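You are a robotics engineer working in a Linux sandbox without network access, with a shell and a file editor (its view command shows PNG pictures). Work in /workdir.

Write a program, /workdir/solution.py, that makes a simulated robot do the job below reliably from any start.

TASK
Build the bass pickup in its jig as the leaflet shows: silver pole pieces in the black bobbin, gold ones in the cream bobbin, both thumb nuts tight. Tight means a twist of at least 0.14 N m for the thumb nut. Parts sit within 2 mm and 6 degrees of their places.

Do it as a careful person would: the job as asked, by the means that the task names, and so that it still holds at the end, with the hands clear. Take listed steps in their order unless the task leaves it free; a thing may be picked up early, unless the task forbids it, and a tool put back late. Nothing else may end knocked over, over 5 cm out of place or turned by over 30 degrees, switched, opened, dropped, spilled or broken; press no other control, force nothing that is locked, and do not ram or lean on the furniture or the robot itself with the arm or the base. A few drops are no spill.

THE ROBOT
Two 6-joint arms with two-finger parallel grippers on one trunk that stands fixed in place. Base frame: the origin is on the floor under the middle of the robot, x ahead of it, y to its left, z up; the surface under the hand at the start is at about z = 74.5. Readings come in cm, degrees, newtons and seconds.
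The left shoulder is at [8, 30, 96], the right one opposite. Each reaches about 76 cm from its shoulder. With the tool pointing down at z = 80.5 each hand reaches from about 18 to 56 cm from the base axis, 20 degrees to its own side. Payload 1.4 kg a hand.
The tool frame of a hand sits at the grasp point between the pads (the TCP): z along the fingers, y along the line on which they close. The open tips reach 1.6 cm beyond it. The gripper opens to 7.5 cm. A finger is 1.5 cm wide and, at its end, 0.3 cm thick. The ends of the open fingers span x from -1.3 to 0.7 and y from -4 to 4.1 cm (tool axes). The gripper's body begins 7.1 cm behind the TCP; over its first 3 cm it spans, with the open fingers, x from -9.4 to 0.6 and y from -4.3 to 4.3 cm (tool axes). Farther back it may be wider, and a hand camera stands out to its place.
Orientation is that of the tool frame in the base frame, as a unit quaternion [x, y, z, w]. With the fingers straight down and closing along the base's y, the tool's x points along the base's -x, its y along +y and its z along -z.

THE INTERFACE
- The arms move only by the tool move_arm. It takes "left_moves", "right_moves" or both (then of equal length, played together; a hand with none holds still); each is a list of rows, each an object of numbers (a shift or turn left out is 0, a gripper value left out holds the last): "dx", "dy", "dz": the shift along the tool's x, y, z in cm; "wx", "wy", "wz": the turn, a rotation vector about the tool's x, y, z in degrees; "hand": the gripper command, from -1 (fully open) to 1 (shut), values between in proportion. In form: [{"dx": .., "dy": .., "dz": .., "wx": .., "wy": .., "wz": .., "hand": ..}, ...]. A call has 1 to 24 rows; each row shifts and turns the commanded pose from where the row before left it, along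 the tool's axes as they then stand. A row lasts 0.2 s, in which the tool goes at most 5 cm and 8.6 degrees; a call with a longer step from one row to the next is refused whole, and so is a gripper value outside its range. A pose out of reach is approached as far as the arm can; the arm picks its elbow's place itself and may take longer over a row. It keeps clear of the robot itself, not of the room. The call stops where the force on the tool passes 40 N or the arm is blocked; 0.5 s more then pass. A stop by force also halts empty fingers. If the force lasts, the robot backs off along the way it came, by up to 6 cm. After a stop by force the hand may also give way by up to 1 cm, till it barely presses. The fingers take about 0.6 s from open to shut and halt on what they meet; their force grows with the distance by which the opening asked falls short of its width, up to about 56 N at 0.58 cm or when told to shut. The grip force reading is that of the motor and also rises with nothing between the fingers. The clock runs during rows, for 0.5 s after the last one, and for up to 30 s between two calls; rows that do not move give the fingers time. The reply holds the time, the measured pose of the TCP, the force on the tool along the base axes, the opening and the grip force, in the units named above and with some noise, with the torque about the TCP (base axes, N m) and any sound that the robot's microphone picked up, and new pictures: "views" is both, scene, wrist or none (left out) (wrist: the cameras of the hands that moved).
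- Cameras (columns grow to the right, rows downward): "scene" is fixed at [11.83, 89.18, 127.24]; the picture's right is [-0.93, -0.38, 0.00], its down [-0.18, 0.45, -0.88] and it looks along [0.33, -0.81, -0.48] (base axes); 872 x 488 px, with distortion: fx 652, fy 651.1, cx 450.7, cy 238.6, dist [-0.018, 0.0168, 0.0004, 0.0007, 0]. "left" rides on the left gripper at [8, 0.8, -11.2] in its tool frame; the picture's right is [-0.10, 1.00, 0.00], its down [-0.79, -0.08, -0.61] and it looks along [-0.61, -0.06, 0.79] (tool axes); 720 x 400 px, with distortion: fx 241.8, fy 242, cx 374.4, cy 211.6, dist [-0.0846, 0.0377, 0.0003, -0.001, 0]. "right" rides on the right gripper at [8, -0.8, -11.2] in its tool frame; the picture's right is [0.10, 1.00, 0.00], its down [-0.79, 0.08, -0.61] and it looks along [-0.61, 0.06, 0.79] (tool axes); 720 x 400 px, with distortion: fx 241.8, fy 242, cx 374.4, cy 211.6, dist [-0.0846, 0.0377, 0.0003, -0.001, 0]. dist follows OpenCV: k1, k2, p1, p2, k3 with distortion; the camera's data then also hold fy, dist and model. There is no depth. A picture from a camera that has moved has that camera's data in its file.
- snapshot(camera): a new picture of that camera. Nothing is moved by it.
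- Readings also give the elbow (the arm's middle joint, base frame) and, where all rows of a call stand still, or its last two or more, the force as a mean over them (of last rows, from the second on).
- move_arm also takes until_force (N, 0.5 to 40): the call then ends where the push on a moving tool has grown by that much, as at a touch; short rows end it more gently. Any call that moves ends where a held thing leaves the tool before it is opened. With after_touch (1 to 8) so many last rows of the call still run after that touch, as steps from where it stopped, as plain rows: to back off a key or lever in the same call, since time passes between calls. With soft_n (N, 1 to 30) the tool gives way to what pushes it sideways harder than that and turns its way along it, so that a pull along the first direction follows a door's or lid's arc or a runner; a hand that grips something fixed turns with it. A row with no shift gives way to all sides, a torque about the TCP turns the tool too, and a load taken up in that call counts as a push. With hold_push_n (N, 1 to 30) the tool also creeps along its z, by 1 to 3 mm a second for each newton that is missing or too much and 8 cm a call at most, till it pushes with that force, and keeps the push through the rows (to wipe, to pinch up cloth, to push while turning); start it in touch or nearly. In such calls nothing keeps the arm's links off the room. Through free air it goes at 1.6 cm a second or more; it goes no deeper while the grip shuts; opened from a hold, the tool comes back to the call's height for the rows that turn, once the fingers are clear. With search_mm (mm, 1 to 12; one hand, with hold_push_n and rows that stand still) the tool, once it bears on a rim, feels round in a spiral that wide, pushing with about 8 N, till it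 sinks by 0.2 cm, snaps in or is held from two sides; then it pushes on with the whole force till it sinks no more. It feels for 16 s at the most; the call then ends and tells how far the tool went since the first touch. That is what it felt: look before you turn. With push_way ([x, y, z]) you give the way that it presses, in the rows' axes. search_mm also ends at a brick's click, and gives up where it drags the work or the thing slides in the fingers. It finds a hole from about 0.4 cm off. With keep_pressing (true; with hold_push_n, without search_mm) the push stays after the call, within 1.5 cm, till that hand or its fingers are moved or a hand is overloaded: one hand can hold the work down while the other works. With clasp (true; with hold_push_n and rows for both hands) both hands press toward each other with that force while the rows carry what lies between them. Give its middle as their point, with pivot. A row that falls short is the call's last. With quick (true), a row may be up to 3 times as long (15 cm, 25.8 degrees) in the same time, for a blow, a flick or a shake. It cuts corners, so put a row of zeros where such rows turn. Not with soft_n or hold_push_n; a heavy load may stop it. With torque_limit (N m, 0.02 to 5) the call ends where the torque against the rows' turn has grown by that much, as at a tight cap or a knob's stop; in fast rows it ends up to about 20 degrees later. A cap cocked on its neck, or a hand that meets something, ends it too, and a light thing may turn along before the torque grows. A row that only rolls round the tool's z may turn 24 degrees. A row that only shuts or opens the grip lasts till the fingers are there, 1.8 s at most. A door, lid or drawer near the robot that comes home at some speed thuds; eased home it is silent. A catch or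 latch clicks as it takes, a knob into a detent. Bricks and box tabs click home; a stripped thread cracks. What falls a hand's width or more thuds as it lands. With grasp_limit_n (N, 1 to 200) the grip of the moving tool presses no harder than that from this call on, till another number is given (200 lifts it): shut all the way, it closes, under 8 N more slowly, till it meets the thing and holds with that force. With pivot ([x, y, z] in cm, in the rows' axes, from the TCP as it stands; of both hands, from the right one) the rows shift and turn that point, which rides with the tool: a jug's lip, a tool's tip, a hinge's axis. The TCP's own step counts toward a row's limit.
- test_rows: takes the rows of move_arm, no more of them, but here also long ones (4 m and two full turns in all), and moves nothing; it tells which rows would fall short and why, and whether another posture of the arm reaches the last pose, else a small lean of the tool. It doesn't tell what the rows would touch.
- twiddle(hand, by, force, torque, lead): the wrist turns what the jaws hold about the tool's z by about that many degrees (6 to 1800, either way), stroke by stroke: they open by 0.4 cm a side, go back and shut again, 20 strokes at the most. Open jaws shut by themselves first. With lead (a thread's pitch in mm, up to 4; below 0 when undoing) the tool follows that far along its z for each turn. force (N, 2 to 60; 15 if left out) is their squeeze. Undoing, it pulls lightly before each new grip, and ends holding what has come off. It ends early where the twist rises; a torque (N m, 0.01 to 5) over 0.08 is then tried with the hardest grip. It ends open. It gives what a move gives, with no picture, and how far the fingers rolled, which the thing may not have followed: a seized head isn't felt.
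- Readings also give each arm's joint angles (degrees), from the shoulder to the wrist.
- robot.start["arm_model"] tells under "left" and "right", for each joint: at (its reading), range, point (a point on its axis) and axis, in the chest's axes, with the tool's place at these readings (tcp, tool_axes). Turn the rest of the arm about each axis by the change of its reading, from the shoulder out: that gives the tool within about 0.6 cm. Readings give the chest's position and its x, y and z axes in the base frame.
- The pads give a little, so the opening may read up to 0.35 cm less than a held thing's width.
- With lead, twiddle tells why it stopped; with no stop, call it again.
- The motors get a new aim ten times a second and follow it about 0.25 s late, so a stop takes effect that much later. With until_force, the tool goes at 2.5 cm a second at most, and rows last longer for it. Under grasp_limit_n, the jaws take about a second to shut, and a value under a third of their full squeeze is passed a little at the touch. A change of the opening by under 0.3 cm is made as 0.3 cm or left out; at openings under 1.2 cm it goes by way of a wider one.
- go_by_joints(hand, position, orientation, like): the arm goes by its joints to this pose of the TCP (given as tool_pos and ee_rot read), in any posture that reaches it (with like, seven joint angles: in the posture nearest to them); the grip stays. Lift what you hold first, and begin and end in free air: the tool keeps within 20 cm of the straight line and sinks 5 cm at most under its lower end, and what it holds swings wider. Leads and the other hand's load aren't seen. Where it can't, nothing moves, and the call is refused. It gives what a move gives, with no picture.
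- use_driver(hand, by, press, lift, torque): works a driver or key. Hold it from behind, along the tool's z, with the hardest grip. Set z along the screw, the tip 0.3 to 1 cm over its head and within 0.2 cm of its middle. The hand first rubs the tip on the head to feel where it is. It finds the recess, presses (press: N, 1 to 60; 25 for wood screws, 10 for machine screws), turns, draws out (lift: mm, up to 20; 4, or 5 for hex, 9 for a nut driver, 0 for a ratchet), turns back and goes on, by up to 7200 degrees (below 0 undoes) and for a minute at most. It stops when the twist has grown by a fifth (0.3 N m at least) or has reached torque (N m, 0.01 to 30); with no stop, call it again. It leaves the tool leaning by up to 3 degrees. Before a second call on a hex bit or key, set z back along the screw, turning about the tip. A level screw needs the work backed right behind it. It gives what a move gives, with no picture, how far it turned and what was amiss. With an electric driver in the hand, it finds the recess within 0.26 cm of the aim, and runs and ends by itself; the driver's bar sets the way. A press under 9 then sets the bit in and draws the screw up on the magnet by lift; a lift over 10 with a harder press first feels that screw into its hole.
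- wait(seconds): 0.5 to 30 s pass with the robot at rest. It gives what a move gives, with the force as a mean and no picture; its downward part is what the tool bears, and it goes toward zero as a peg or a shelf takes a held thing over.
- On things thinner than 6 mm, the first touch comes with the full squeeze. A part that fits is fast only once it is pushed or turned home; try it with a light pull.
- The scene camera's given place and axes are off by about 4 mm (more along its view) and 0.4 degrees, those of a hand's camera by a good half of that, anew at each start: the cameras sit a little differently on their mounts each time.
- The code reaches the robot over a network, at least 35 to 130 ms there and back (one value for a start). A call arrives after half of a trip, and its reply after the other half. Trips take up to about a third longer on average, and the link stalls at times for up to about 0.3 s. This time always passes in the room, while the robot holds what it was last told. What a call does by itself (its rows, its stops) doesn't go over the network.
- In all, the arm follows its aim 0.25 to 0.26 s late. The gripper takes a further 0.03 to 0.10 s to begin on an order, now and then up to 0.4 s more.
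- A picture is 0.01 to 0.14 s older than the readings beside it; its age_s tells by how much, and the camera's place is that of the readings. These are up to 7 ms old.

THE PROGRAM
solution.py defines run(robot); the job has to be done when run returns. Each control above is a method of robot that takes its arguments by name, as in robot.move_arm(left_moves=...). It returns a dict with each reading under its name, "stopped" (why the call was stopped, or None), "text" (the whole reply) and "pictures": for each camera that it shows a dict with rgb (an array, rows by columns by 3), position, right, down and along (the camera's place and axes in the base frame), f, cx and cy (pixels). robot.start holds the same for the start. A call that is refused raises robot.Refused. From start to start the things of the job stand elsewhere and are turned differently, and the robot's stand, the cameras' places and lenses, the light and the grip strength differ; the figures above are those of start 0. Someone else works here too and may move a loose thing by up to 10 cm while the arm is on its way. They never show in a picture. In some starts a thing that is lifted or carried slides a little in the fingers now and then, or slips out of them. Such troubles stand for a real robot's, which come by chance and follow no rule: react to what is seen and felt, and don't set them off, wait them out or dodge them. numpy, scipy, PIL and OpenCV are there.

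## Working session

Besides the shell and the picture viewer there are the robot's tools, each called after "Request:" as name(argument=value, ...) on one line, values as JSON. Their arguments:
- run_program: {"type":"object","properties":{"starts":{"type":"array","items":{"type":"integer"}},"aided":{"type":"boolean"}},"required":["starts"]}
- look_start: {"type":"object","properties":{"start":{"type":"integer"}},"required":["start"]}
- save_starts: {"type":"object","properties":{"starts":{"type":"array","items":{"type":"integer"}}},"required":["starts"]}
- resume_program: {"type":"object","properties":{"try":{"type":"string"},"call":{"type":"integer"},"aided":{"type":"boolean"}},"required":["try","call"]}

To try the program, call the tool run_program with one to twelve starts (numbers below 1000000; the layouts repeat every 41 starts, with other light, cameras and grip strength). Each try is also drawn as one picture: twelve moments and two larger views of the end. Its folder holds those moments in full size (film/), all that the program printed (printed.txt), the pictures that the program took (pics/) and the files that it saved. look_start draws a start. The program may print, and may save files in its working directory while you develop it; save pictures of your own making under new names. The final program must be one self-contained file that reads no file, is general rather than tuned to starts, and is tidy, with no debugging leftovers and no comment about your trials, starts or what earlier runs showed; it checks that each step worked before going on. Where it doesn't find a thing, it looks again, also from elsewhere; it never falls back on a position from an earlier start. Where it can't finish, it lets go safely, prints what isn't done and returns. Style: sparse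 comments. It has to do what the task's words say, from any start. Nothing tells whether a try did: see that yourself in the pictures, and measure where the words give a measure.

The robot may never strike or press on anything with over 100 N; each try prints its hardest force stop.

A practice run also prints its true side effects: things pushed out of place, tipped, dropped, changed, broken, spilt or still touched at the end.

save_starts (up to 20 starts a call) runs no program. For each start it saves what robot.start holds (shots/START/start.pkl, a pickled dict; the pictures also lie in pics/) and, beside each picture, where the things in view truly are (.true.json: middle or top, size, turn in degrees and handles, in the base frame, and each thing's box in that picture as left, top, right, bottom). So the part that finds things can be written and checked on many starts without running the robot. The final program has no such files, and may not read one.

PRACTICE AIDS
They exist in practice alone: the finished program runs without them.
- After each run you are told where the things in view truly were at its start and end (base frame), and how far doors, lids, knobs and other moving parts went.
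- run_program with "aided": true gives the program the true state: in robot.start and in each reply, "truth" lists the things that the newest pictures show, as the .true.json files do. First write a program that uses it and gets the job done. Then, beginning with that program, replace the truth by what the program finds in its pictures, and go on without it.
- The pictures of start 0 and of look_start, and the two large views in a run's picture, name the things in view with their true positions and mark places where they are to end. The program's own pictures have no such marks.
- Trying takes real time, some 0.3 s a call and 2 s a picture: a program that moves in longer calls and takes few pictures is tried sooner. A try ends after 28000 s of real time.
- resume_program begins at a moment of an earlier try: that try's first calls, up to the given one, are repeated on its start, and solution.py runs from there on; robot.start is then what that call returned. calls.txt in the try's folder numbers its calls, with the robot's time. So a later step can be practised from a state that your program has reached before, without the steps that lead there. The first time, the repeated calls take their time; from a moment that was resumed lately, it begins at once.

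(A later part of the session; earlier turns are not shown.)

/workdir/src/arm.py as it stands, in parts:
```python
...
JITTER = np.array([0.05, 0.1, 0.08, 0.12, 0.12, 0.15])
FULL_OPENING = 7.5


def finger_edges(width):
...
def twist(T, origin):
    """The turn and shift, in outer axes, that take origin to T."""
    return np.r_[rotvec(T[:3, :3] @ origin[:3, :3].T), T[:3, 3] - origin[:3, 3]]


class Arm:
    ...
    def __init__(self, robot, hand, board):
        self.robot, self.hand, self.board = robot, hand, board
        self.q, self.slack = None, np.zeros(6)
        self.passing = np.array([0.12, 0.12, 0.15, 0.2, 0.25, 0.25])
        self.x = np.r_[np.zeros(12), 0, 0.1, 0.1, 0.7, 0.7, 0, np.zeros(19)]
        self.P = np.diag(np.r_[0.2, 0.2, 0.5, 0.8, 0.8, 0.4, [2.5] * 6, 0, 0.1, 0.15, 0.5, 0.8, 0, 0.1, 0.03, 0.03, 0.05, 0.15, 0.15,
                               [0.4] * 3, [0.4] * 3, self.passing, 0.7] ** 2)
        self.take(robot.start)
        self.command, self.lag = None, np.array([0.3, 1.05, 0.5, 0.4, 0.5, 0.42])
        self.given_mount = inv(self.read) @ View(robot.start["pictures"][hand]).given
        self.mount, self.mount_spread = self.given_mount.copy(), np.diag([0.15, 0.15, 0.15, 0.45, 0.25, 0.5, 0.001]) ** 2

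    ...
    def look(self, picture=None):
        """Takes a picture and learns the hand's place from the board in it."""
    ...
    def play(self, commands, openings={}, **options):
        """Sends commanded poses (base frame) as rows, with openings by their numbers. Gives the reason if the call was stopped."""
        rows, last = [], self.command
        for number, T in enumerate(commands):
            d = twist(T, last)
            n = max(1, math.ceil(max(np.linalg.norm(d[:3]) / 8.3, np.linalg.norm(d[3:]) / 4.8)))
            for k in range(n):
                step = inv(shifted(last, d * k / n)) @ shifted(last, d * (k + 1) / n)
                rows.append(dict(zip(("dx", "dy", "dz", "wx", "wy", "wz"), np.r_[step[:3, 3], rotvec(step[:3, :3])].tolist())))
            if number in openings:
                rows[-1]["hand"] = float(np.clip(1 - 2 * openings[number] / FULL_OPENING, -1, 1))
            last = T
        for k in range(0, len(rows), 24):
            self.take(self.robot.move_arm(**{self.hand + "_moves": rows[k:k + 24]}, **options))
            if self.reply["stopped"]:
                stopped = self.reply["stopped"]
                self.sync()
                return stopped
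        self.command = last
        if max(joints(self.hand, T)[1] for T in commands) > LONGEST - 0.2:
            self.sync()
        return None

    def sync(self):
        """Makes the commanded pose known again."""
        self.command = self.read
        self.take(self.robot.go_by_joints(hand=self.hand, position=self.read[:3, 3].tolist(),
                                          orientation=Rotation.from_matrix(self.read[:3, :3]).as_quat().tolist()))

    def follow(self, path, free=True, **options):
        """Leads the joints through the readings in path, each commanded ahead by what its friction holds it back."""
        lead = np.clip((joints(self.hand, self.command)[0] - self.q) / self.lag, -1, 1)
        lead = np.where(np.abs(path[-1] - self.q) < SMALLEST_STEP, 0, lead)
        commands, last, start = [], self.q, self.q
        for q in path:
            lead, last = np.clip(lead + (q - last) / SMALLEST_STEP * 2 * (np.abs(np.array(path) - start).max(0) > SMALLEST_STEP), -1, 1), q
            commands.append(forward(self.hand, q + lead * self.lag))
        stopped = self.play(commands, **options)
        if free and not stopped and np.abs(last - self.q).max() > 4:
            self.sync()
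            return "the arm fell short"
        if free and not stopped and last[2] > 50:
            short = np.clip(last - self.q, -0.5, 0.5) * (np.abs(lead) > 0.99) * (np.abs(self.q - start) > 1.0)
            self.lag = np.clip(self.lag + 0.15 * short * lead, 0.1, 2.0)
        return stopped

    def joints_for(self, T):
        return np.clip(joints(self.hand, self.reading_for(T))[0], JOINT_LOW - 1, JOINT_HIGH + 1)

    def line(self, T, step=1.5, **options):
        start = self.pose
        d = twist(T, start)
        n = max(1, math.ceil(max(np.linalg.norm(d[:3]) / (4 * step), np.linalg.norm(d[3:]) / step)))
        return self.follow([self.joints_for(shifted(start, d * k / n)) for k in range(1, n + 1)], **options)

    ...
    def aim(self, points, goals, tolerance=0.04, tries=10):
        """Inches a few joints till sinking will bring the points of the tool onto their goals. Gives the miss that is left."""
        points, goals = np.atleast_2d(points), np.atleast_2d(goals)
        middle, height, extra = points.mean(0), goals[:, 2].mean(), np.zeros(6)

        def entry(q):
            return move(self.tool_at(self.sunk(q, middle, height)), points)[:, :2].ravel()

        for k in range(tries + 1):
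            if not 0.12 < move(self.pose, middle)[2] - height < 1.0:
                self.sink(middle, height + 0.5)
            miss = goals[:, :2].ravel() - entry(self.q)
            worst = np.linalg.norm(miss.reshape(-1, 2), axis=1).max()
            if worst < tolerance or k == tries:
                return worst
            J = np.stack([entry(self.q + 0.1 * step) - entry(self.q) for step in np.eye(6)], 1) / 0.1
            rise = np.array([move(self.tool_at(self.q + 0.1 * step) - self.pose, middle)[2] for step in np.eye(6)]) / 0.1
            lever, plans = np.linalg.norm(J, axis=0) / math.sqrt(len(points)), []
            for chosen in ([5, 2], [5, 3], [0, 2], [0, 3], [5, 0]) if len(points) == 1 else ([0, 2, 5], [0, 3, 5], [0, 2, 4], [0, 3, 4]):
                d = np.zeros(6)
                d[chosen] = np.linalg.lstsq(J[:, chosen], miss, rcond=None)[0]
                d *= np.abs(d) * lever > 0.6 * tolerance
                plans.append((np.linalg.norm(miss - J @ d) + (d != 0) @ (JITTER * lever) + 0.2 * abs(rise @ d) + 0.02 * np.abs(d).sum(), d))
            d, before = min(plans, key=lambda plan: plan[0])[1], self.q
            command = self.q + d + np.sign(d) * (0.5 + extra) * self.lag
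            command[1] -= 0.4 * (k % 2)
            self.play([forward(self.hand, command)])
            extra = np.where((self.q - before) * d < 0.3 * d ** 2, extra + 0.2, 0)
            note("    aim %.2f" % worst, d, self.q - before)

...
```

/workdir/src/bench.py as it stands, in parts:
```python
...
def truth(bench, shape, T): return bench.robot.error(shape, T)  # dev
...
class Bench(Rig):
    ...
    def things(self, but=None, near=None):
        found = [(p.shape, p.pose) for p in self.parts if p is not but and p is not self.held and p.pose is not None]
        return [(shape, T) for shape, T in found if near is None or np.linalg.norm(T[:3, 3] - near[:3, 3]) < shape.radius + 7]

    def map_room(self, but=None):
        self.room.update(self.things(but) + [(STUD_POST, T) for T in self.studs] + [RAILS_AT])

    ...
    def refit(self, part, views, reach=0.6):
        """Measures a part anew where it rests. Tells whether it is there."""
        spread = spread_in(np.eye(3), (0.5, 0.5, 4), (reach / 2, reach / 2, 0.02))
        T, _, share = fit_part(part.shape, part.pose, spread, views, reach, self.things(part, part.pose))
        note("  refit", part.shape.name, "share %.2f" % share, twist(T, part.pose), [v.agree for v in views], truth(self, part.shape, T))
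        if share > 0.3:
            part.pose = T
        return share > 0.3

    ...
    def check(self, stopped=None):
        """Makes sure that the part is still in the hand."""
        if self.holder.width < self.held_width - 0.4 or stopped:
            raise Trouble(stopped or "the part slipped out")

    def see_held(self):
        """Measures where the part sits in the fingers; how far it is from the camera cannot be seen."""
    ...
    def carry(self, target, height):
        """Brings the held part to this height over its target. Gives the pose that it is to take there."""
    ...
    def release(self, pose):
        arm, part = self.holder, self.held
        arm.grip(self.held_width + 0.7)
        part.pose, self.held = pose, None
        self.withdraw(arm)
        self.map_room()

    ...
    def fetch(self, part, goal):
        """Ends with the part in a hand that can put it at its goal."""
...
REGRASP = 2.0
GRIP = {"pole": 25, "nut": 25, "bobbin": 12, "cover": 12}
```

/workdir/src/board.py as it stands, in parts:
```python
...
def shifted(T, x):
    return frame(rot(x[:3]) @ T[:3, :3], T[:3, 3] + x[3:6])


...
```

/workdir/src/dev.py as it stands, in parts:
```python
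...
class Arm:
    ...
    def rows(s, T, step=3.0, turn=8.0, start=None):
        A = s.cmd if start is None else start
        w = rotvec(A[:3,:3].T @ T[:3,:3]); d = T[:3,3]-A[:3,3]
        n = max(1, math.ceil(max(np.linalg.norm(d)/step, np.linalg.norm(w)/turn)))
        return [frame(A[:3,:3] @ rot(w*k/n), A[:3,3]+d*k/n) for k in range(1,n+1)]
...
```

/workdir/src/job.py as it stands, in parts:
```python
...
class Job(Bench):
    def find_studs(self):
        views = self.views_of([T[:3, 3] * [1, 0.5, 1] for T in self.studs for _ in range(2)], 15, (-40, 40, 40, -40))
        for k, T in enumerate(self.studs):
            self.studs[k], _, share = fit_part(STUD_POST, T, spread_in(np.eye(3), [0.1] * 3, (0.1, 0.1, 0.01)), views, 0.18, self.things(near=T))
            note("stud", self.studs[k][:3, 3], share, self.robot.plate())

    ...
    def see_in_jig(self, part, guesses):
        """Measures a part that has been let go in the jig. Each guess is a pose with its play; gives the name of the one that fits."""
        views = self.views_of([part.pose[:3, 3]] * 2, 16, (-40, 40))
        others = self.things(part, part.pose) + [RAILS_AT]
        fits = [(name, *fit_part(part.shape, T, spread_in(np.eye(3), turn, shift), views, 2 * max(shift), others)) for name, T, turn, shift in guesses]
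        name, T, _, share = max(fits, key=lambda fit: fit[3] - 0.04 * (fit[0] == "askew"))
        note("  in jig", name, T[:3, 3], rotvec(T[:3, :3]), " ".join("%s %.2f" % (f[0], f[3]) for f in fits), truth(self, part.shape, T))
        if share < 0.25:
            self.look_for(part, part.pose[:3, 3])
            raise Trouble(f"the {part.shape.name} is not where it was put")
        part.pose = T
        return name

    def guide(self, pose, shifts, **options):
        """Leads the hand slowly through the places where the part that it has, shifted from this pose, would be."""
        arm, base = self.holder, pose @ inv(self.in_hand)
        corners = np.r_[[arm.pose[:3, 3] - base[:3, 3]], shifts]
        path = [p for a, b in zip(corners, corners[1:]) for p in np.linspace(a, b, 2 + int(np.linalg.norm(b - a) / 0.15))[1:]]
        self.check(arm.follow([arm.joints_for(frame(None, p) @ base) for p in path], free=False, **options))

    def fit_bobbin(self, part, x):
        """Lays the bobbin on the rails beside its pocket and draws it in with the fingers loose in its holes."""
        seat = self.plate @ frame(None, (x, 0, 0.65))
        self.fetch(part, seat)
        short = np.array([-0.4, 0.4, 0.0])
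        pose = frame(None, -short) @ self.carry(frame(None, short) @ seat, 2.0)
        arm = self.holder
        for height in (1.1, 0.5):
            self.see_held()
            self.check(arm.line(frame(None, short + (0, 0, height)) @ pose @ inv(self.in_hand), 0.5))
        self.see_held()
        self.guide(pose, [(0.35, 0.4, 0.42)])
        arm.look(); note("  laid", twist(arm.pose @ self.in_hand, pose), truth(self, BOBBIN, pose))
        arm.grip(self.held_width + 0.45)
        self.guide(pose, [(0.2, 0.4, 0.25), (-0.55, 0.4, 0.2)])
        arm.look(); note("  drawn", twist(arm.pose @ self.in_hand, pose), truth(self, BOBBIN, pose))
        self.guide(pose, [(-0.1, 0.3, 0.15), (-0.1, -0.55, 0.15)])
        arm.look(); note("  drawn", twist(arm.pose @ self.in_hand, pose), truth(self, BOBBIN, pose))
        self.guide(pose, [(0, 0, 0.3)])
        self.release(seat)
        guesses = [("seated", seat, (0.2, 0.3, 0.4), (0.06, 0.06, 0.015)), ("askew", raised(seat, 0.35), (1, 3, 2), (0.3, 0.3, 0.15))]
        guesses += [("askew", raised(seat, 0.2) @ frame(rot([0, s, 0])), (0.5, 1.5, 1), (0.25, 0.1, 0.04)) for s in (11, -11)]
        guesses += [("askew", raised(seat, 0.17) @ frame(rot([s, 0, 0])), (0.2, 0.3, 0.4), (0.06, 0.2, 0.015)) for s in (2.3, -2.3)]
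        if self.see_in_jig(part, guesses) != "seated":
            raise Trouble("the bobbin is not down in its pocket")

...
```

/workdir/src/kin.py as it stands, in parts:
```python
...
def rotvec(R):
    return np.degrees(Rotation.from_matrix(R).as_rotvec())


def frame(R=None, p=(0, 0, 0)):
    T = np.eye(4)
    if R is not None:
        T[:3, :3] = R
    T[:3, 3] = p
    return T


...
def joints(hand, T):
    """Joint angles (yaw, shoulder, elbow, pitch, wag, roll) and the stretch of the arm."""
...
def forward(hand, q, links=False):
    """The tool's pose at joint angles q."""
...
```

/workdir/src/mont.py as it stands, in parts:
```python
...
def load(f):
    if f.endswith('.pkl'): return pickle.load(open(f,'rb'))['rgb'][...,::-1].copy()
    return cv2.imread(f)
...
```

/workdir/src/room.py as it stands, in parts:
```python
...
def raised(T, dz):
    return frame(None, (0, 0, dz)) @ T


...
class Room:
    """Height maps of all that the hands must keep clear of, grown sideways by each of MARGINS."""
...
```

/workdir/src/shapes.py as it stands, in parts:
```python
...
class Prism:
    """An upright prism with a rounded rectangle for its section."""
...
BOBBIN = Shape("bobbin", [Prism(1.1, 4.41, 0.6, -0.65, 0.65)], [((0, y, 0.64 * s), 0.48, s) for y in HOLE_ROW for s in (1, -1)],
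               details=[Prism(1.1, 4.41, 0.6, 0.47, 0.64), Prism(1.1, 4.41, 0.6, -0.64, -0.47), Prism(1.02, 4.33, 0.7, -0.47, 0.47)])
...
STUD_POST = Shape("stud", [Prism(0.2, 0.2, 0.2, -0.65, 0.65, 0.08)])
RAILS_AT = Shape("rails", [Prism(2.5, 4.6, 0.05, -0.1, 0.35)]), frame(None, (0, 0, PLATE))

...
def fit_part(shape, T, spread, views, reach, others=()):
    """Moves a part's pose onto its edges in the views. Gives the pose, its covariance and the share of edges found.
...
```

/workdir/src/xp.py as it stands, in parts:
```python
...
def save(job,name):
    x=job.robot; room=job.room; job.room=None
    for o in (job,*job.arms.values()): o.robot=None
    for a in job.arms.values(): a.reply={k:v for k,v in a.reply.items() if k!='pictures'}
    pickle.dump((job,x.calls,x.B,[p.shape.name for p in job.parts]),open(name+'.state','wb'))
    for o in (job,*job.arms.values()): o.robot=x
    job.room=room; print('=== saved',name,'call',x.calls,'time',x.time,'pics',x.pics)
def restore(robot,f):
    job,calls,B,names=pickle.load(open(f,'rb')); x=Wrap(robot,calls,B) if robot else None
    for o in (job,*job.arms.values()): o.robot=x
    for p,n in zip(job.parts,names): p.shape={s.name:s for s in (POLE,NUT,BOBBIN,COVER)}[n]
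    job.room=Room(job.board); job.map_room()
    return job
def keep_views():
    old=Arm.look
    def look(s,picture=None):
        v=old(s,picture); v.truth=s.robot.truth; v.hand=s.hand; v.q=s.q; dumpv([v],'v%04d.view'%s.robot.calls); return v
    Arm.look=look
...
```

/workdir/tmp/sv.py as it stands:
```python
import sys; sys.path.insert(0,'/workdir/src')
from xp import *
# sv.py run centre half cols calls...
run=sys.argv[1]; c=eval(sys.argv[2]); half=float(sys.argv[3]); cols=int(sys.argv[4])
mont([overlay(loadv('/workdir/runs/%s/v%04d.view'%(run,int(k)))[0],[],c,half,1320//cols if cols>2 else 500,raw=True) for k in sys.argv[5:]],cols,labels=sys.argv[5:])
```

```bash
cd /workdir; ./lg 037 . 400
```

```text
start [ 0.01  0.25 -0.17  0.22 -0.05  0.1 ]
again [-0.    0.19 -0.46  0.38 -0.03 -0.05]
0.5 [0.4, -0.2, 1.7] 0.6551557410604971 ["left joints allow a turn about the tool's z of: [90.0, -150.0]"]
after 0.5 [ 0.16  0.27 -0.27 -0.23 -0.12 -0.2 ]
1.0 [-1.4, 0.4, 3.9] 0.8701899295991495 ["left joints allow a turn about the tool's z of: [90.0, -150.0]"]
after 1.0 [-0.03  0.09 -0.05 -0.   -0.14  0.  ]
1.5 [-2.5, -0.6, 4.6] 1.3420721903378023 ["left joints allow a turn about the tool's z of: [90.0, -150.0]"]
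after 1.5 [-0.06  0.16  0.18 -0.23  0.01  0.1 ]
2.0 [-4.0, -0.8, 9.3] 1.8080003812691103 ["left joints allow a turn about the tool's z of: [90.0, -150.0]"]
after 2.0 [-0.09  0.29 -0.01 -0.12  0.    0.05]
2.6 [-5.2, 0.1, 14.2] 2.3791493953526697 ["left joints allow a turn about the tool's z of: [90.0, -150.0]"]
after 2.6 [ 0.2  -0.06  0.07  0.12 -0.2  -0.1 ]
grip 5 200 [ 0.04  0.09  0.08 -0.12  0.06 -0.15]
grip 0 12 [ 0.12 -0.01 -0.11  0.15 -0.09 -0.1 ]
grip 4 200 [ 0.08  0.16 -0.07  0.02  0.01 -0.1 ]
grip 0 200 [ 0.15  0.29 -0.45  0.26 -0.1  -0.15]
```

```bash
cd /workdir; cat > tmp/a.py <<'EOF'
import sys,glob; sys.path.insert(0,'/workdir/src')
from xp import *
for n in 'b1_0 b1_1'.split():
    j=pickle.load(open('runs/036_start0/%s.state'%n,'rb'))[0]; a=j.arms['left']
    print(n,a.q,joints('left',a.command))
for f in sorted(glob.glob('runs/036_start0/v*.view')):
    k=int(f[-9:-5])
    if k>240:
        v=pickle.load(open(f,'rb'))[0]
        if k in (248,250,277,279,306,308,335,337): print(k,v.hand,v.q,joints(v.hand,forward(v.hand,v.q))[1])
EOF
python3 tmp/a.py; sed -n 272,281p runs/036_start0/calls.txt | tr '\n' ';'; grep -c go_by runs/036_start0/calls.txt
```

```text
b1_0 [-26.07  49.39  66.77  51.47  15.01  43.8 ] (array([-25.78,  48.5 ,  66.53,  51.28,  15.51,  44.25]), np.float64(46.25005793004792))
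b1_1 [-24.12  54.12  57.99  58.78  11.09  43.4 ] (array([-23.88,  55.53,  56.36,  59.88,  11.57,  43.46]), np.float64(48.10001628576809))
248 left [-28.5   50.65  64.03  55.6   -9.1  -40.9 ] 46.73938631125818
250 left [-26.07  49.39  66.77  51.47  15.01  43.8 ] 46.201541445014335
277 left [-28.53  50.27  64.8   55.22  -9.21 -40.5 ] 46.59049026527203
279 left [-24.12  54.12  57.99  58.78  11.09  43.4 ] 47.82758025992576
306 left [-28.58  49.97  65.31  55.03  -9.19 -40.6 ] 46.49128100550626
308 left [-25.92  48.93  67.4   51.38  14.79  43.9 ] 46.0748899732714
335 left [-28.85  50.1   65.2   55.2   -8.88 -40.6 ] 46.513060361710345
337 left [-25.87  48.7   67.51  50.5   14.91  43.9 ] 46.05244909540187
272 319.2 s snapshot;273 320.2 s move_arm;274 321.0 s move_arm;275 322.6 s move_arm;276 325.7 s move_arm;277 325.8 s snapshot;278 329.4 s move_arm;279 329.5 s snapshot;280 331.9 s move_arm;281 332.0 s snapshot;2
```

```bash
cd /workdir; cat > solution.py <<'EOF'
import sys
sys.path.insert(0,'/workdir/src')
from xp import *
def run(robot):
    j=restore(robot,'/workdir/runs/036_start0/b1_1.state')
    arm=j.use('left')
    def probe(tag):
        C=arm.command; r=[]
        for s in (1,-1):
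            q=joints('left',C)[0]
            arm.play([forward('left',q+np.array([2,-3,3,3,2,2])*s),C,C]); r.append(q-arm.q)
        print(tag,(r[0]+r[1])/2,(r[0]-r[1])/2)
    for k in range(3): probe('start')
    arm.line(frame(None,(-8,0,0))@arm.pose)
    for k in range(3): probe('nearer')
    arm.sync()
    for k in range(3): probe('synced')
    for n in range(3):
        C=arm.command
        for m in range(4): arm.play([frame(None,(0.03*k,0,0))@C for k in range(1,24)]+[C])
        probe('small rows'); probe('small rows')
    sys.stdout=j.robot.out
EOF
```

```text
(no output)
```

Request:
resume_program(try="036_start0", call=279, aided=false)

```text
start 0: the program ran to its end; ended at 433 s after 44 calls; force stops 0; side effects: none; picture: runs/038_start0/film.png
truly, at the start (base frame, cm): wound bobbin middle [38.6, 30.0, 76.0], turned 79.0 degrees; pole piece middle [47.1, 21.5, 76.5], turned -180.0 degrees; pole piece middle [35.7, -21.8, 75.6], turned 71.0 degrees; pole piece middle [48.8, 47.9, 75.6], turned 6.0 degrees; pole piece middle [37.8, 20.1, 76.5], turned 158.0 degrees; wound bobbin middle [57.3, 14.7, 76.0], turned 99.0 degrees; pole piece middle [28.6, -11.8, 75.6], turned -88.0 degrees; pole piece middle [30.2, 2.8, 75.6], turned -21.0 degrees; pole piece middle [42.8, 3.8, 76.5], turned 109.0 degrees; pole piece middle [29.2, 14.9, 75.6], turned -11.0 degrees; bass pickup cover middle [60.7, -8.7, 76.4], turned -115.0 degrees; thumb nut middle [48.6, -15.4, 76.4], turned -23.0 degrees; thumb nut middle [46.4, -0.1, 76.5], turned 63.0 degrees; pickup baseplate middle [49.5, 10.0, 78.2], turned -90.0 degrees; pickup kit board middle [49.5, 10.0, 76.1], turned -90.0 degrees; yellow band t-shirt middle [51.2, 60.8,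 78.0], its own corners (two of the hem, then the upper outer ends) [[55.4, 63.4, 74.6], [51.5, 59.7, 74.6], [39.9, 63.5, 74.6], [48.2, 64.4, 74.6]], the middle of its top edge [48.1, 62.9, 80.3], 16% lying open
truly, at the end (base frame, cm): wound bobbin middle [48.3, 9.9, 78.3], turned 90.0 degrees; pole piece middle [47.1, 21.5, 76.5], turned -180.0 degrees; pole piece middle [35.7, -21.8, 75.6], turned 71.0 degrees; pole piece middle [48.8, 47.9, 75.6], turned 6.0 degrees; pole piece middle [37.8, 20.1, 76.5], turned 158.0 degrees; wound bobbin middle [50.6, 9.9, 78.3], turned 90.0 degrees; pole piece middle [28.6, -11.8, 75.6], turned -88.0 degrees; pole piece middle [30.2, 2.8, 75.6], turned -21.0 degrees; pole piece middle [42.8, 3.8, 76.5], turned 109.0 degrees; pole piece middle [29.2, 14.9, 75.6], turned -11.0 degrees; bass pickup cover middle [60.7, -8.7, 76.4], turned -115.0 degrees; thumb nut middle [48.6, -15.4, 76.4], turned -23.0 degrees; thumb nut middle [46.6, -0.1, 76.4], turned 27.0 degrees; pickup baseplate middle [49.5, 10.0, 78.2], turned -90.0 degrees; pickup kit board middle [49.5, 10.0, 76.1], turned -90.0 degrees; pickup leaflet middle [78.0, 10.0, 87.8], turned -90.0 degrees
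```

```bash
cd /workdir; ./lg 038 . 400
```

```text
start [ 0.19  0.39 -1.12  0.44  0.06 -0.15] [-0.28  1.04 -0.02 -0.57 -0.39 -0.2 ]
start [ 0.19  0.5  -1.37  0.64  0.03 -0.25] [-0.27  0.87 -0.17 -0.48 -0.36 -0.19]
start [ 0.11  0.52 -1.94  1.03  0.01  0.01] [-0.29  0.73 -0.49 -0.36 -0.15 -0.15]
nearer [ 0.19  0.29 -0.81  0.3   0.09 -0.16] [-0.32  1.09 -0.42 -0.47 -0.36 -0.25]
nearer [ 0.07  0.15 -0.57  0.21  0.18 -0.01] [-0.21  1.12 -0.5  -0.31 -0.25 -0.4 ]
nearer [ 0.1   0.11 -0.45  0.07  0.17 -0.1 ] [-0.34  1.12 -0.57 -0.2  -0.25 -0.1 ]
synced [ 0.   -0.12  0.18 -0.28  0.12  0.09] [-0.26  0.93 -0.21 -0.7  -0.4  -0.4 ]
synced [ 0.03 -0.06 -0.01 -0.23  0.11 -0.2 ] [-0.27  0.97 -0.43 -0.46 -0.39 -0.3 ]
synced [ 0.02 -0.2   0.19 -0.28  0.06 -0.  ] [-0.34  1.03 -0.52 -0.3  -0.26 -0.2 ]
small rows [-0.23 -0.96  0.57  0.36  0.01  0.15] [-0.28  1.18 -0.27 -0.21 -0.31 -0.35]
small rows [-0.22 -1.06  0.68  0.17  0.01  0.2 ] [-0.34  1.01 -0.1  -0.15 -0.3  -0.3 ]
small rows [-0.5  -1.46  0.95  0.38 -0.1   0.44] [-0.2   0.96 -0.54 -0.22 -0.3  -0.35]
small rows [-0.6  -1.47  1.16  0.2  -0.03  0.65] [-0.27  0.97 -0.18 -0.56 -0.36 -0.25]
small rows [-1.   -2.26  1.76  0.34  0.22  1.04] [-0.27  1.01 -0.44 -0.3  -0.31 -0.15]
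small rows [-0.92 -2.41  1.83  0.47  0.11  0.89] [-0.35  0.96  0.11 -0.9  -0.3  -0.3 ]
```

```bash
cd /workdir; python3 - <<'EOF'
p='/workdir/src/arm.py'; s=open(p).read()
a=s.index("        rows, last = [], self.command\n"); b=s.index("        for k in range(0, len(rows), 24):")
s=s[:a]+'''        rows, last = [], self.command
        for number, T in enumerate(commands):
            start, d = last, twist(T, last)
            n = max(1, math.ceil(max(np.linalg.norm(d[:3]) / 8.3, np.linalg.norm(d[3:]) / 4.8)))
            for k in range(n):
                step = inv(last) @ shifted(start, d * (k + 1) / n)
                row = np.r_[step[:3, 3].round(2), rotvec(step[:3, :3]).round(DIGITS[0])]
                rows.append(dict(zip(("dx", "dy", "dz", "wx", "wy", "wz"), row.tolist())))
                last = last @ frame(rot(row[3:]), row[:3])
            if number in openings:
                rows[-1]["hand"] = float(np.clip(1 - 2 * openings[number] / FULL_OPENING, -1, 1))
'''+s[b:]
s=s.replace("FULL_OPENING = 7.5\n","FULL_OPENING = 7.5\nDIGITS = [2]\n")
open(p,'w').write(s)
EOF
cat > solution.py <<'EOF'
import sys
sys.path.insert(0,'/workdir/src')
from xp import *
def run(robot):
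    j=restore(robot,'/workdir/runs/036_start0/b1_1.state')
    arm=j.use('left')
    def probe(tag):
        C=arm.command; r=[]
        for s in (1,-1,1,-1):
            q=joints('left',C)[0]
            arm.play([forward('left',q+np.array([2,-3,3,3,2,2])*s),C,C]); r.append(q-arm.q)
        print(tag,np.mean(r,0))
    arm.line(frame(None,(-10,0,0))@arm.pose)
    arm.sync(); probe('synced')
    C=arm.command
    for m in range(12): arm.play([frame(None,(0.03*k,0,0))@C for k in range(1,24)]+[C])
    probe('small rows')
    for dg in (2,1):
        DIGITS[0]=dg; arm.sync(); C=arm.command
        for m in range(8): arm.play([C@frame(rot(np.array([.04,.14,.24])*k)) for k in range(1,24)]+[C])
        probe('small turns %d'%dg)
    sys.stdout=j.robot.out
EOF
```

```text
(no output)
```

Request:
resume_program(try="036_start0", call=279, aided=false)

```text
start 0: the program ran to its end; ended at 505 s after 48 calls; force stops 0; side effects: none; picture: runs/039_start0/film.png
truly, at the start (base frame, cm): wound bobbin middle [38.6, 30.0, 76.0], turned 79.0 degrees; pole piece middle [47.1, 21.5, 76.5], turned -180.0 degrees; pole piece middle [35.7, -21.8, 75.6], turned 71.0 degrees; pole piece middle [48.8, 47.9, 75.6], turned 6.0 degrees; pole piece middle [37.8, 20.1, 76.5], turned 158.0 degrees; wound bobbin middle [57.3, 14.7, 76.0], turned 99.0 degrees; pole piece middle [28.6, -11.8, 75.6], turned -88.0 degrees; pole piece middle [30.2, 2.8, 75.6], turned -21.0 degrees; pole piece middle [42.8, 3.8, 76.5], turned 109.0 degrees; pole piece middle [29.2, 14.9, 75.6], turned -11.0 degrees; bass pickup cover middle [60.7, -8.7, 76.4], turned -115.0 degrees; thumb nut middle [48.6, -15.4, 76.4], turned -23.0 degrees; thumb nut middle [46.4, -0.1, 76.5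], turned 63.0 degrees; pickup baseplate middle [49.5, 10.0, 78.2], turned -90.0 degrees; pickup kit board middle [49.5, 10.0, 76.1], turned -90.0 degrees; yellow band t-shirt middle [51.2, 60.8, 78.0], its own corners (two of the hem, then the upper outer ends) [[55.4, 63.4, 74.6], [51.5, 59.7, 74.6], [39.9, 63.5, 74.6], [48.2, 64.4, 74.6]], the middle of its top edge [48.1, 62.9, 80.3], 16% lying open
truly, at the end (base frame, cm): wound bobbin middle [48.3, 9.9, 78.3], turned 90.0 degrees; pole piece middle [47.1, 21.5, 76.5], turned -180.0 degrees; pole piece middle [35.7, -21.8, 75.6], turned 71.0 degrees; pole piece middle [48.8, 47.9, 75.6], turned 6.0 degrees; pole piece middle [37.8, 20.1, 76.5], turned 158.0 degrees; wound bobbin middle [50.6, 9.9, 78.3], turned 90.0 degrees; pole piece middle [28.6, -11.8, 75.6], turned -88.0 degrees; pole piece middle [30.2, 2.8, 75.6], turned -21.0 degrees; pole piece middle [29.2, 14.9, 75.6], turned -11.0 degrees; bass pickup cover middle [60.7, -8.7, 76.4], turned -115.0 degrees; thumb nut middle [48.6, -15.4, 76.4], turned -23.0 degrees; thumb nut middle [46.6, -0.1, 76.4], turned 27.0 degrees; pickup baseplate middle [49.5, 10.0, 78.2], turned -90.0 degrees; pickup kit board middle [49.5, 10.0, 76.1], turned -90.0 degrees; pickup leaflet middle [78.0, 10.0, 87.8], turned -90.0 degrees
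```

```bash
cd /workdir; ./lg 039 . 400
```

```text
synced [ 0.04 -0.17 -0.25  0.16 -0.05 -0.05]
small rows [ 0.07 -0.2  -0.2  -0.05 -0.05 -0.13]
small turns 2 [-0.02 -0.17 -0.02 -0.11  0.   -0.05]
small turns 1 [-0.   -0.13 -0.25  0.15  0.09  0.07]
```

```bash
cd /workdir; python3 - <<'EOF'
p='/workdir/src/arm.py'; s=open(p).read()
s=s.replace("DIGITS = [2]\n","")
s=s.replace("row = np.r_[step[:3, 3].round(2), rotvec(step[:3, :3]).round(DIGITS[0])]","row = np.r_[step[:3, 3], rotvec(step[:3, :3])].round(2)")
s=s.replace("        for k in range(0, len(rows), 24):","        for k in range(0, len(rows), 24):")
s=s.replace('''with openings by their numbers. Gives the reason if the call was stopped."""''','''with openings by their numbers. Gives the reason if the call was stopped.

        The robot keeps two decimals of a row, so the command is followed in those too.
        """''')
s=s.replace("self.command, self.lag = None, np.array([0.3, 1.05, 0.5, 0.4, 0.5, 0.42])","self.command, self.lag, self.sag = None, np.array([0.3, 1.05, 0.5, 0.4, 0.45, 0.35]), np.zeros(6)")
s=s.replace("[0] - self.q) / self.lag, -1, 1)","[0] - self.q - self.sag) / self.lag, -1, 1)")
s=s.replace("q + lead * self.lag))","q + lead * self.lag + self.sag))")
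s=s.replace("            self.lag = np.clip(self.lag + 0.15 * short * lead, 0.1, 2.0)\n","            self.lag, self.sag = np.clip(self.lag + 0.1 * short * lead, 0.1, 2.0), self.sag + 0.08 * short\n")
s=s.replace("command = self.q + d + np.sign(d)","command = self.q + self.sag + d + np.sign(d)")
open(p,'w').write(s)
p='/workdir/src/job.py'; s=open(p).read()
s=s.replace("for height in (1.1, 0.5):","for height in (1.4, 0.8):")
s=s.replace("self.guide(pose, [(0.35, 0.4, 0.42)])","self.guide(pose, [(0.35, 0.4, 0.75), (0.35, 0.4, 0.4)])")
s=s.replace("[(0.2, 0.4, 0.25), (-0.55, 0.4, 0.2)]","[(0.2, 0.4, 0.33), (-0.55, 0.4, 0.27)]")
s=s.replace("[(-0.1, 0.3, 0.15), (-0.1, -0.55, 0.15)]","[(-0.15, 0.3, 0.2), (-0.15, -0.55, 0.2)]")
open(p,'w').write(s)
p='/workdir/src/xp.py'; s=open(p).read()
s=s.replace("    job.room=Room(job.board)","    for a in job.arms.values(): a.sag=getattr(a,'sag',np.zeros(6))\n    job.room=Room(job.board)")
open(p,'w').write(s)
EOF
cat > solution.py <<'EOF'
import sys
sys.path.insert(0,'/workdir/src')
from xp import *
def run(robot):
    j=restore(robot,'/workdir/runs/028_start0/stock.state'); keep_views()
    for a in j.arms.values(): a.sync()
    black,cream=sorted((p for p in j.parts if p.shape is BOBBIN),key=lambda p:p.tint)
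    j.find_studs()
    for p,x,n in ((cream,ROW,3),(black,-ROW,6)):
     for k in range(n):
      try:
        j.fit_bobbin(p,x); save(j,'b%d_%d'%(x<0,k))
      except Exception as e: print('EXC',e)
    print([(a.lag,a.sag) for a in j.arms.values()])
    sys.stdout=j.robot.out
EOF
```

```text
(no output)
```

Request:
resume_program(try="028_start0", call=60, aided=true)

```text
start 0: the program ran to its end; ended at 388 s after 270 calls; force stops 0; side effects: none; picture: runs/040_start0/film.png
truly, at the start (base frame, cm): wound bobbin middle [38.6, 30.0, 76.0], turned 79.0 degrees; pole piece middle [47.1, 21.5, 76.5], turned -180.0 degrees; pole piece middle [35.7, -21.8, 75.6], turned 71.0 degrees; pole piece middle [48.8, 47.9, 75.6], turned 6.0 degrees; pole piece middle [37.8, 20.1, 76.5], turned 158.0 degrees; wound bobbin middle [57.3, 14.7, 76.0], turned 99.0 degrees; pole piece middle [28.6, -11.8, 75.6], turned -88.0 degrees; pole piece middle [30.2, 2.8, 75.6], turned -21.0 degrees; pole piece middle [42.8, 3.8, 76.5], turned 109.0 degrees; pole piece middle [29.2, 14.9, 75.6], turned -11.0 degrees; bass pickup cover middle [60.7, -8.7, 76.4], turned -115.0 degrees; thumb nut middle [48.6, -15.4, 76.4], turned -23.0 degrees; thumb nut middle [46.4, -0.1, 76.5], turned 63.0 degrees; pickup baseplate middle [49.5, 10.0, 78.2], turned -90.0 degrees; pickup kit board middle [49.5, 10.0, 76.1], turned -90.0 degrees; yellow band t-shirt middle [51.2, 60.8, 78.0], its own corners (two of the hem, then the upper outer ends) [[55.4, 63.4, 74.6], [51.5, 59.7, 74.6], [39.9, 63.5, 74.6], [48.2, 64.4, 74.6]], the middle of its top edge [48.1, 62.9, 80.3], 16% lying open
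truly, at the end (base frame, cm): wound bobbin middle [48.4, 9.9, 78.3], turned 90.0 degrees; pole piece middle [47.1, 21.5, 76.5], turned -180.0 degrees; pole piece middle [35.7, -21.8, 75.6], turned 71.0 degrees; pole piece middle [48.8, 47.9, 75.6], turned 6.0 degrees; pole piece middle [37.8, 20.1, 76.5], turned 158.0 degrees; wound bobbin middle [50.7, 10.2, 78.6], turned 90.0 degrees; pole piece middle [28.6, -11.8, 75.6], turned -88.0 degrees; pole piece middle [30.2, 2.8, 75.6], turned -21.0 degrees; pole piece middle [42.8, 3.8, 76.5], turned 109.0 degrees; pole piece middle [29.2, 14.9, 75.6], turned -11.0 degrees; bass pickup cover middle [60.7, -8.7, 76.4], turned -115.0 degrees; thumb nut middle [48.6, -15.4, 76.4], turned -23.0 degrees; thumb nut middle [46.6, -0.1, 76.4], turned 27.0 degrees; pickup baseplate middle [49.5, 9.9, 78.2], turned -90.0 degrees; pickup kit board middle [49.5, 10.0, 76.1], turned -90.0 degrees; pickup leaflet middle [78.0, 10.0, 87.8], turned -90.0 degrees
```

```bash
cd /workdir; ./lg 040 "laid|drawn|in jig|EXC|saved|!!|array" 110
```

```text
stud [-0.   -6.11  2.95] 0.48873423122606935 [(array([0. , 0. , 2.8]), -90.0)]
stud [-0.    6.1   2.95] 0.4456436934523888 [(array([0. , 0. , 2.8]), -90.0)]
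  laid [ 0.11  0.17 -0.1  -0.01  0.29  0.38] TRUE[-0.09  0.31  0.35] t1 y0 #87
  drawn [ 0.02 -0.2   0.05 -0.18  0.42  0.5 ] TRUE[0.01 0.31 0.25] t3 y0 #90
  drawn [ 0.35 -0.35  0.22 -0.1  -0.24  0.16] TRUE[ 0.01 -0.09 -0.05] t0 y0 #92
  in jig seated [ 1.17 -0.02  2.95] [-0.04  0.05 -0.06] seated 0.77 askew 0.76 askew 0.57 askew 0.50 askew 0.4
=== saved b0_0 call 99 time 143.8 pics 16
  laid [-0.02  0.26 -0.36  0.04  0.27  0.43] TRUE[0.01 0.21 0.45] t1 y0 #116
  drawn [-0.27 -0.43  0.09 -0.19  0.43  0.47] TRUE[0.01 0.21 0.45] t5 y0 #119
  drawn [ 0.2  -0.27  0.26  0.02 -0.26  0.38] TRUE[ 0.11 -0.09  0.25] t12 y0 #121
  in jig askew [ 1.34 -0.03  3.18] [ -0.14 -11.46  -0.16] seated 0.37 askew 0.65 askew 0.47 askew 0.68 askew 0
EXC the bobbin is not down in its pocket
  laid [ 0.13  0.45 -0.27  0.03  0.37  0.35] TRUE[0.01 0.31 0.35] t1 y0 #145
  drawn [-0.2  -0.42  0.16 -0.09  0.45  0.29] TRUE[-0.09  0.41  0.25] t3 y0 #148
  drawn [-0.13 -0.47 -0.03  0.   -0.42  0.54] TRUE[-0.09  0.21  0.25] t3 y0 #150
  in jig askew [1.14 0.28 3.15] [ 2.21  0.79 -0.22] seated 0.42 askew 0.63 askew 0.50 askew 0.42 askew 0.62 as
EXC the bobbin is not down in its pocket
  laid [-0.05  0.31  0.12  0.21  0.38  0.47] TRUE[0.19 0.41 0.45] t0 y0 #174
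  drawn [-0.02 -0.4   0.15 -0.09  0.55  0.46] TRUE[-0.01  0.41  0.45] t4 y1 #177
  drawn [-0.15 -0.41  0.2  -0.03 -0.54  0.44] TRUE[-0.01  0.01 -0.05] t0 y0 #179
  in jig seated [-1.2   0.03  2.95] [-0.03  0.05  0.18] seated 0.55 askew 0.55 askew 0.41 askew 0.29 askew 0.3
=== saved b1_0 call 186 time 237.5 pics 52
  laid [ 0.13  0.29 -0.42  0.14  0.21  0.44] TRUE[-0.01  0.21  0.45] t1 y3 #205
  drawn [-0.44 -0.32  0.33 -0.25  0.53  0.37] TRUE[-0.01  0.31  0.25] t3 y0 #208
  drawn [-0.14 -0.42  0.12  0.08 -0.6   0.35] TRUE[-0.01  0.01 -0.05] t0 y0 #210
  in jig seated [-1.18 -0.02  2.95] [ 0.01  0.07 -0.1 ] seated 0.55 askew 0.55 askew 0.40 askew 0.29 askew 0.3
=== saved b1_1 call 217 time 270.7 pics 65
  laid [ 0.09  0.4  -0.36  0.07  0.32  0.36] TRUE[0.09 0.31 0.35] t0 y0 #234
  drawn [-0.02 -0.25  0.39 -0.28  0.52  0.4 ] TRUE[-0.01  0.31  0.25] t3 y0 #237
  drawn [-0.26 -0.17  0.21  0.01 -0.5   0.34] TRUE[ 0.09  0.01 -0.05] t0 y0 #239
  in jig seated [-1.14  0.03  2.95] [ 0.    0.07 -0.07] seated 0.49 askew 0.50 askew 0.38 askew 0.28 askew 0.3
=== saved b1_2 call 246 time 301.9 pics 77
  laid [ 0.09 -0.03 -0.44  0.2   0.21  0.41] TRUE[0.19 0.21 0.45] t0 y0 #263
  drawn [-0.41 -0.44  0.11 -0.1   0.36  0.52] TRUE[0.09 0.21 0.35] t3 y0 #266
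  drawn [ 0.23 -0.17  0.53  0.04 -0.26  0.33] TRUE[ 0.09 -0.09  0.25] t12 y0 #268
  in jig askew [-1.11 -0.05  3.15] [ -0.09 -11.33  -0.03] seated 0.34 askew 0.37 askew 0.33 askew 0.53 askew 0
EXC the bobbin is not down in its pocket
  laid [ 0.05  0.25 -0.15  0.21  0.38  0.41] TRUE[0.19 0.41 0.45] t0 y0 #294
  drawn [-0.36 -0.64  0.18 -0.12  0.51  0.37] TRUE[-0.01  0.41  0.35] t2 y0 #297
  drawn [-0.32 -0.18  0.28 -0.01 -0.54  0.4 ] TRUE[-0.01  0.01 -0.05] t0 y0 #299
  in jig seated [-1.2  -0.05  2.95] [-0.03  0.07  0.1 ] seated 0.52 askew 0.54 askew 0.40 askew 0.28 askew 0.3
=== saved b1_4 call 306 time 364.4 pics 102
EXC the fingers missed the bobbin
[(array([0.19, 0.97, 0.43, 0.51, 0.54, 0.4 ]), array([-0.  , -0.16, -0.11, -0.1 , -0.04,  0.03])), (array([0.2
```

```bash
cd /workdir; ./lg 040 | tail -16 | cut -c1-170
```

```text
  refit bobbin share 0.39 [ 0.03  0.14 -0.51  0.03  0.02 -0.  ] [268] TRUE[-0.2  -0.05 -0.04] t0 y0 #312
  off [ 0.15  0.41 -0.18 -0.03  0.36 -0.34] [-29.96  33.81 108.82   1.81  17.22  20.  ]
  refit bobbin share 0.38 [-0.02  0.14 -0.03 -0.01 -0.01 -0.  ] [258] TRUE[-0.19 -0.04 -0.04] t0 y0 #314
  off [ 0.13  0.49  0.01 -0.02  0.36 -0.33] [-29.86  33.79 108.82   1.82  17.01  19.8 ]
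  refit bobbin share 0.40 [-0.04  0.13 -0.08 -0.   -0.   -0.  ] [266] TRUE[-0.19 -0.04 -0.04] t0 y0 #316
  off [ 0.07  0.59  0.27 -0.    0.35 -0.31] [-29.78  33.8  108.91   1.71  16.71  19.5 ]
  refit bobbin share 0.39 [-0.01  0.11 -0.08  0.01  0.01  0.  ] [255] TRUE[-0.2  -0.04 -0.04] t0 y0 #318
  off [ 0.07  0.71  0.19  0.    0.36 -0.31] [-29.77  33.79 108.89   1.7   16.71  19.5 ]
  refit bobbin share 0.38 [-0.02  0.11  0.24  0.01  0.   -0.  ] [259] TRUE[-0.21 -0.04 -0.04] t0 y0 #320
  off [ 0.32  0.49  0.52 -0.03  0.34 -0.35] [-29.56  33.82 108.61   2.1   16.21  19.5 ]
  refit bobbin share 0.40 [-0.02  0.08 -0.07 -0.01  0.   -0.  ] [272] TRUE[-0.2  -0.05 -0.04] t0 y0 #322
  off [ 0.28  0.61  0.37 -0.04  0.33 -0.35] [-29.61  33.82 108.63   2.11  16.5   19.5 ]
  closed 0.84 4.7
found bobbin [-1.11 -0.08  2.94] [0.01 0.   1.  ] 0.30300242
EXC the fingers missed the bobbin
[(array([0.19, 0.97, 0.43, 0.51, 0.54, 0.4 ]), array([-0.  , -0.16, -0.11, -0.1 , -0.04,  0.03])), (array([0.25, 0.8 , 0.38, 0.36, 0.52, 0.33]), array([0., 0., 0., 0., 0.
```

```bash
cd /workdir; ./lg 040 | tail -22 | head -6| cut -c1-170;  python3 tmp/sv.py 040_start0 "(-1,0,3.5)" 8 3 308 310 322
```

```text
=== saved b1_4 call 306 time 364.4 pics 102
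route bobbin [-1.2  -0.05  2.95] left cost 1.0 direct 1.0 to [-1.19 -0.01  2.95] [0. 0. 1.] G [  0. -40.   0.] [-0.6   0.    1.89]
  refit bobbin share 0.32 [ 0.1   0.06 -1.41  0.15 -0.03 -0.  ] [293] TRUE[-0.15 -0.02 -0.05] t0 y0 #308
  off [ 0.21  0.26 -1.79 -0.09 -0.25 -2.11] [-30.11  30.19 107.     8.    19.7   23.5 ]
  refit bobbin share 0.39 [ 0.05  0.1  -2.09  0.02  0.01 -0.  ] [286] TRUE[-0.17 -0.03 -0.04] t0 y0 #310
  off [ 0.05  0.2  -2.17 -0.02  0.01 -0.07] [-30.27  32.88 108.31   3.91  18.71  22.1 ]
```

View /workdir/tmp/m.png

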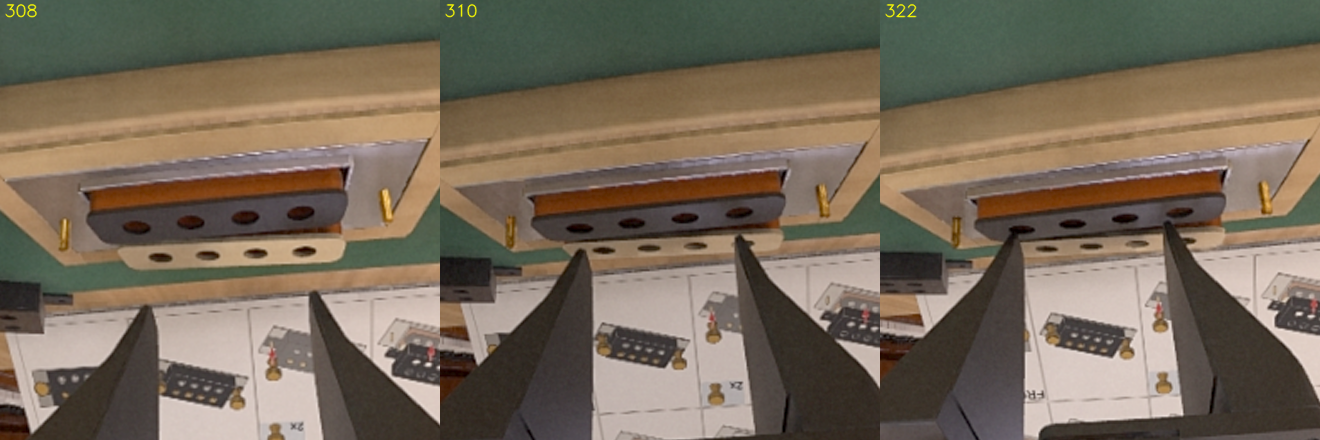

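```bash
cd /workdir; python3 - <<'EOF'
p='/workdir/src/job.py'; s=open(p).read()
a=s.index('    def guide('); b=s.index('        self.release(seat)')
s=s[:a]+'''    def guide(self, poses):
        """Leads the held part slowly through these poses, as far as what it meets lets it."""
        arm = self.holder
        corners = [arm.pose] + [T @ inv(self.in_hand) for T in poses]
        path = []
        for a, b in zip(corners, corners[1:]):
            d = twist(b, a)
            n = 1 + int(np.linalg.norm(d[3:]) / 0.15 + np.linalg.norm(d[:3]) / 2)
            path += [arm.joints_for(shifted(a, d * (k + 1) / n)) for k in range(n)]
        self.check(arm.follow(path, free=False))

    def fit_bobbin(self, part, x):
        """Dips one corner into the pocket, slides it against the end rail and then the near rail, and lets the rest drop in."""
        seat = self.plate @ frame(None, (x, 0, 0.65))
        corner = frame(None, (-1.1, -4.4, -0.65))

        def dipped(shift, pitch):
            return seat @ corner @ frame(rot([pitch, -10, 0]), shift) @ inv(corner)

        start = dipped((-0.4, 0.5, 0.6), 2.5)
        self.fetch(part, start)
        way_up = inv(start) @ self.carry(start, 2.0)
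        for height in (0.7, 0.0):
            self.see_held()
            self.check(self.holder.line(raised(start, height) @ way_up @ inv(self.in_hand), 0.5))
        self.see_held()
        for steps in ((((0.3, 0.5, 0.55), 2.5), ((0.3, 0.5, 0.12), 2.5)), (((0.25, -0.4, 0.12), 2.5), ((0.2, -0.3, 0.12), 0)), (((-0.45, -0.15, 0.12), 0),)):
            self.guide([dipped(*step) @ way_up for step in steps])
            self.holder.look(); note("  laid", twist(self.holder.pose @ self.in_hand @ inv(way_up) @ corner, seat @ corner), truth(self, BOBBIN, seat))
'''+s[b:]
s=s.replace("others = self.things(part, part.pose) + [RAILS_AT]","others = self.things(part, part.pose)")
open(p,'w').write(s)
p='/workdir/src/bench.py'; s=open(p).read()
s=s.replace("p is not self.held and p.pose is not None]","p is not self.held and p.pose is not None] + [RAILS_AT]")
s=s.replace(" for T in self.studs] + [RAILS_AT])"," for T in self.studs])")
s=s.replace("        T, _, share = fit_part(part.shape, part.pose, spread, views, reach, self.things(part, part.pose))\n","        others = self.things(part, part.pose)\n        T, _, share = max((fit_part(part.shape, part.pose, spread, views, r, others) for r in (0.1, reach)), key=lambda fit: fit[2])\n")
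s=s.replace('"bobbin": 12, "cover": 12','"bobbin": 20, "cover": 20')
open(p,'w').write(s)
p='/workdir/src/shapes.py'; s=open(p).read()
s=s.replace("Prism(2.5, 4.6, 0.05, -0.1, 0.35)","Prism(2.5, 4.6, 0.05, -0.1, 0.38)")
open(p,'w').write(s)
EOF
sed -i 's/((cream,ROW,3),(black,-ROW,6))/((cream,ROW,4),(black,-ROW,6))/' solution.py
```

```text
(no output)
```

Request:
resume_program(try="028_start0", call=60, aided=true)

```text
start 0: the program ran to its end; ended at 410 s after 290 calls; force stops 0; side effects: none; picture: runs/041_start0/film.png
truly, at the start (base frame, cm): wound bobbin middle [38.6, 30.0, 76.0], turned 79.0 degrees; pole piece middle [47.1, 21.5, 76.5], turned -180.0 degrees; pole piece middle [35.7, -21.8, 75.6], turned 71.0 degrees; pole piece middle [48.8, 47.9, 75.6], turned 6.0 degrees; pole piece middle [37.8, 20.1, 76.5], turned 158.0 degrees; wound bobbin middle [57.3, 14.7, 76.0], turned 99.0 degrees; pole piece middle [28.6, -11.8, 75.6], turned -88.0 degrees; pole piece middle [30.2, 2.8, 75.6], turned -21.0 degrees; pole piece middle [42.8, 3.8, 76.5], turned 109.0 degrees; pole piece middle [29.2, 14.9, 75.6], turned -11.0 degrees; bass pickup cover middle [60.7, -8.7, 76.4], turned -115.0 degrees; thumb nut middle [48.6, -15.4, 76.4], turned -23.0 degrees; thumb nut middle [46.4, -0.1, 76.5], turned 63.0 degrees; pickup baseplate middle [49.5, 10.0, 78.2], turned -90.0 degrees; pickup kit board middle [49.5, 10.0, 76.1], turned -90.0 degrees; yellow band t-shirt middle [51.2, 60.8, 78.0], its own corners (two of the hem, then the upper outer ends) [[55.4, 63.4, 74.6], [51.5, 59.7, 74.6], [39.9, 63.5, 74.6], [48.2, 64.4, 74.6]], the middle of its top edge [48.1, 62.9, 80.3], 16% lying open
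truly, at the end (base frame, cm): wound bobbin middle [48.3, 9.9, 78.3], turned 90.0 degrees; pole piece middle [47.1, 21.5, 76.5], turned -180.0 degrees; pole piece middle [35.7, -21.8, 75.6], turned 71.0 degrees; pole piece middle [48.8, 47.9, 75.6], turned 6.0 degrees; pole piece middle [37.8, 20.1, 76.5], turned 158.0 degrees; wound bobbin middle [50.7, 9.9, 78.3], turned 90.0 degrees; pole piece middle [28.6, -11.8, 75.6], turned -88.0 degrees; pole piece middle [30.2, 2.8, 75.6], turned -21.0 degrees; pole piece middle [42.8, 3.8, 76.5], turned 109.0 degrees; pole piece middle [29.2, 14.9, 75.6], turned -11.0 degrees; bass pickup cover middle [60.7, -8.7, 76.4], turned -115.0 degrees; thumb nut middle [48.6, -15.4, 76.4], turned -23.0 degrees; thumb nut middle [46.6, -0.1, 76.4], turned 27.0 degrees; pickup baseplate middle [49.5, 9.9, 78.2], turned -90.0 degrees; pickup kit board middle [49.5, 10.0, 76.1], turned -90.0 degrees; pickup leaflet middle [78.0, 10.0, 87.8], turned -90.0 degrees
```

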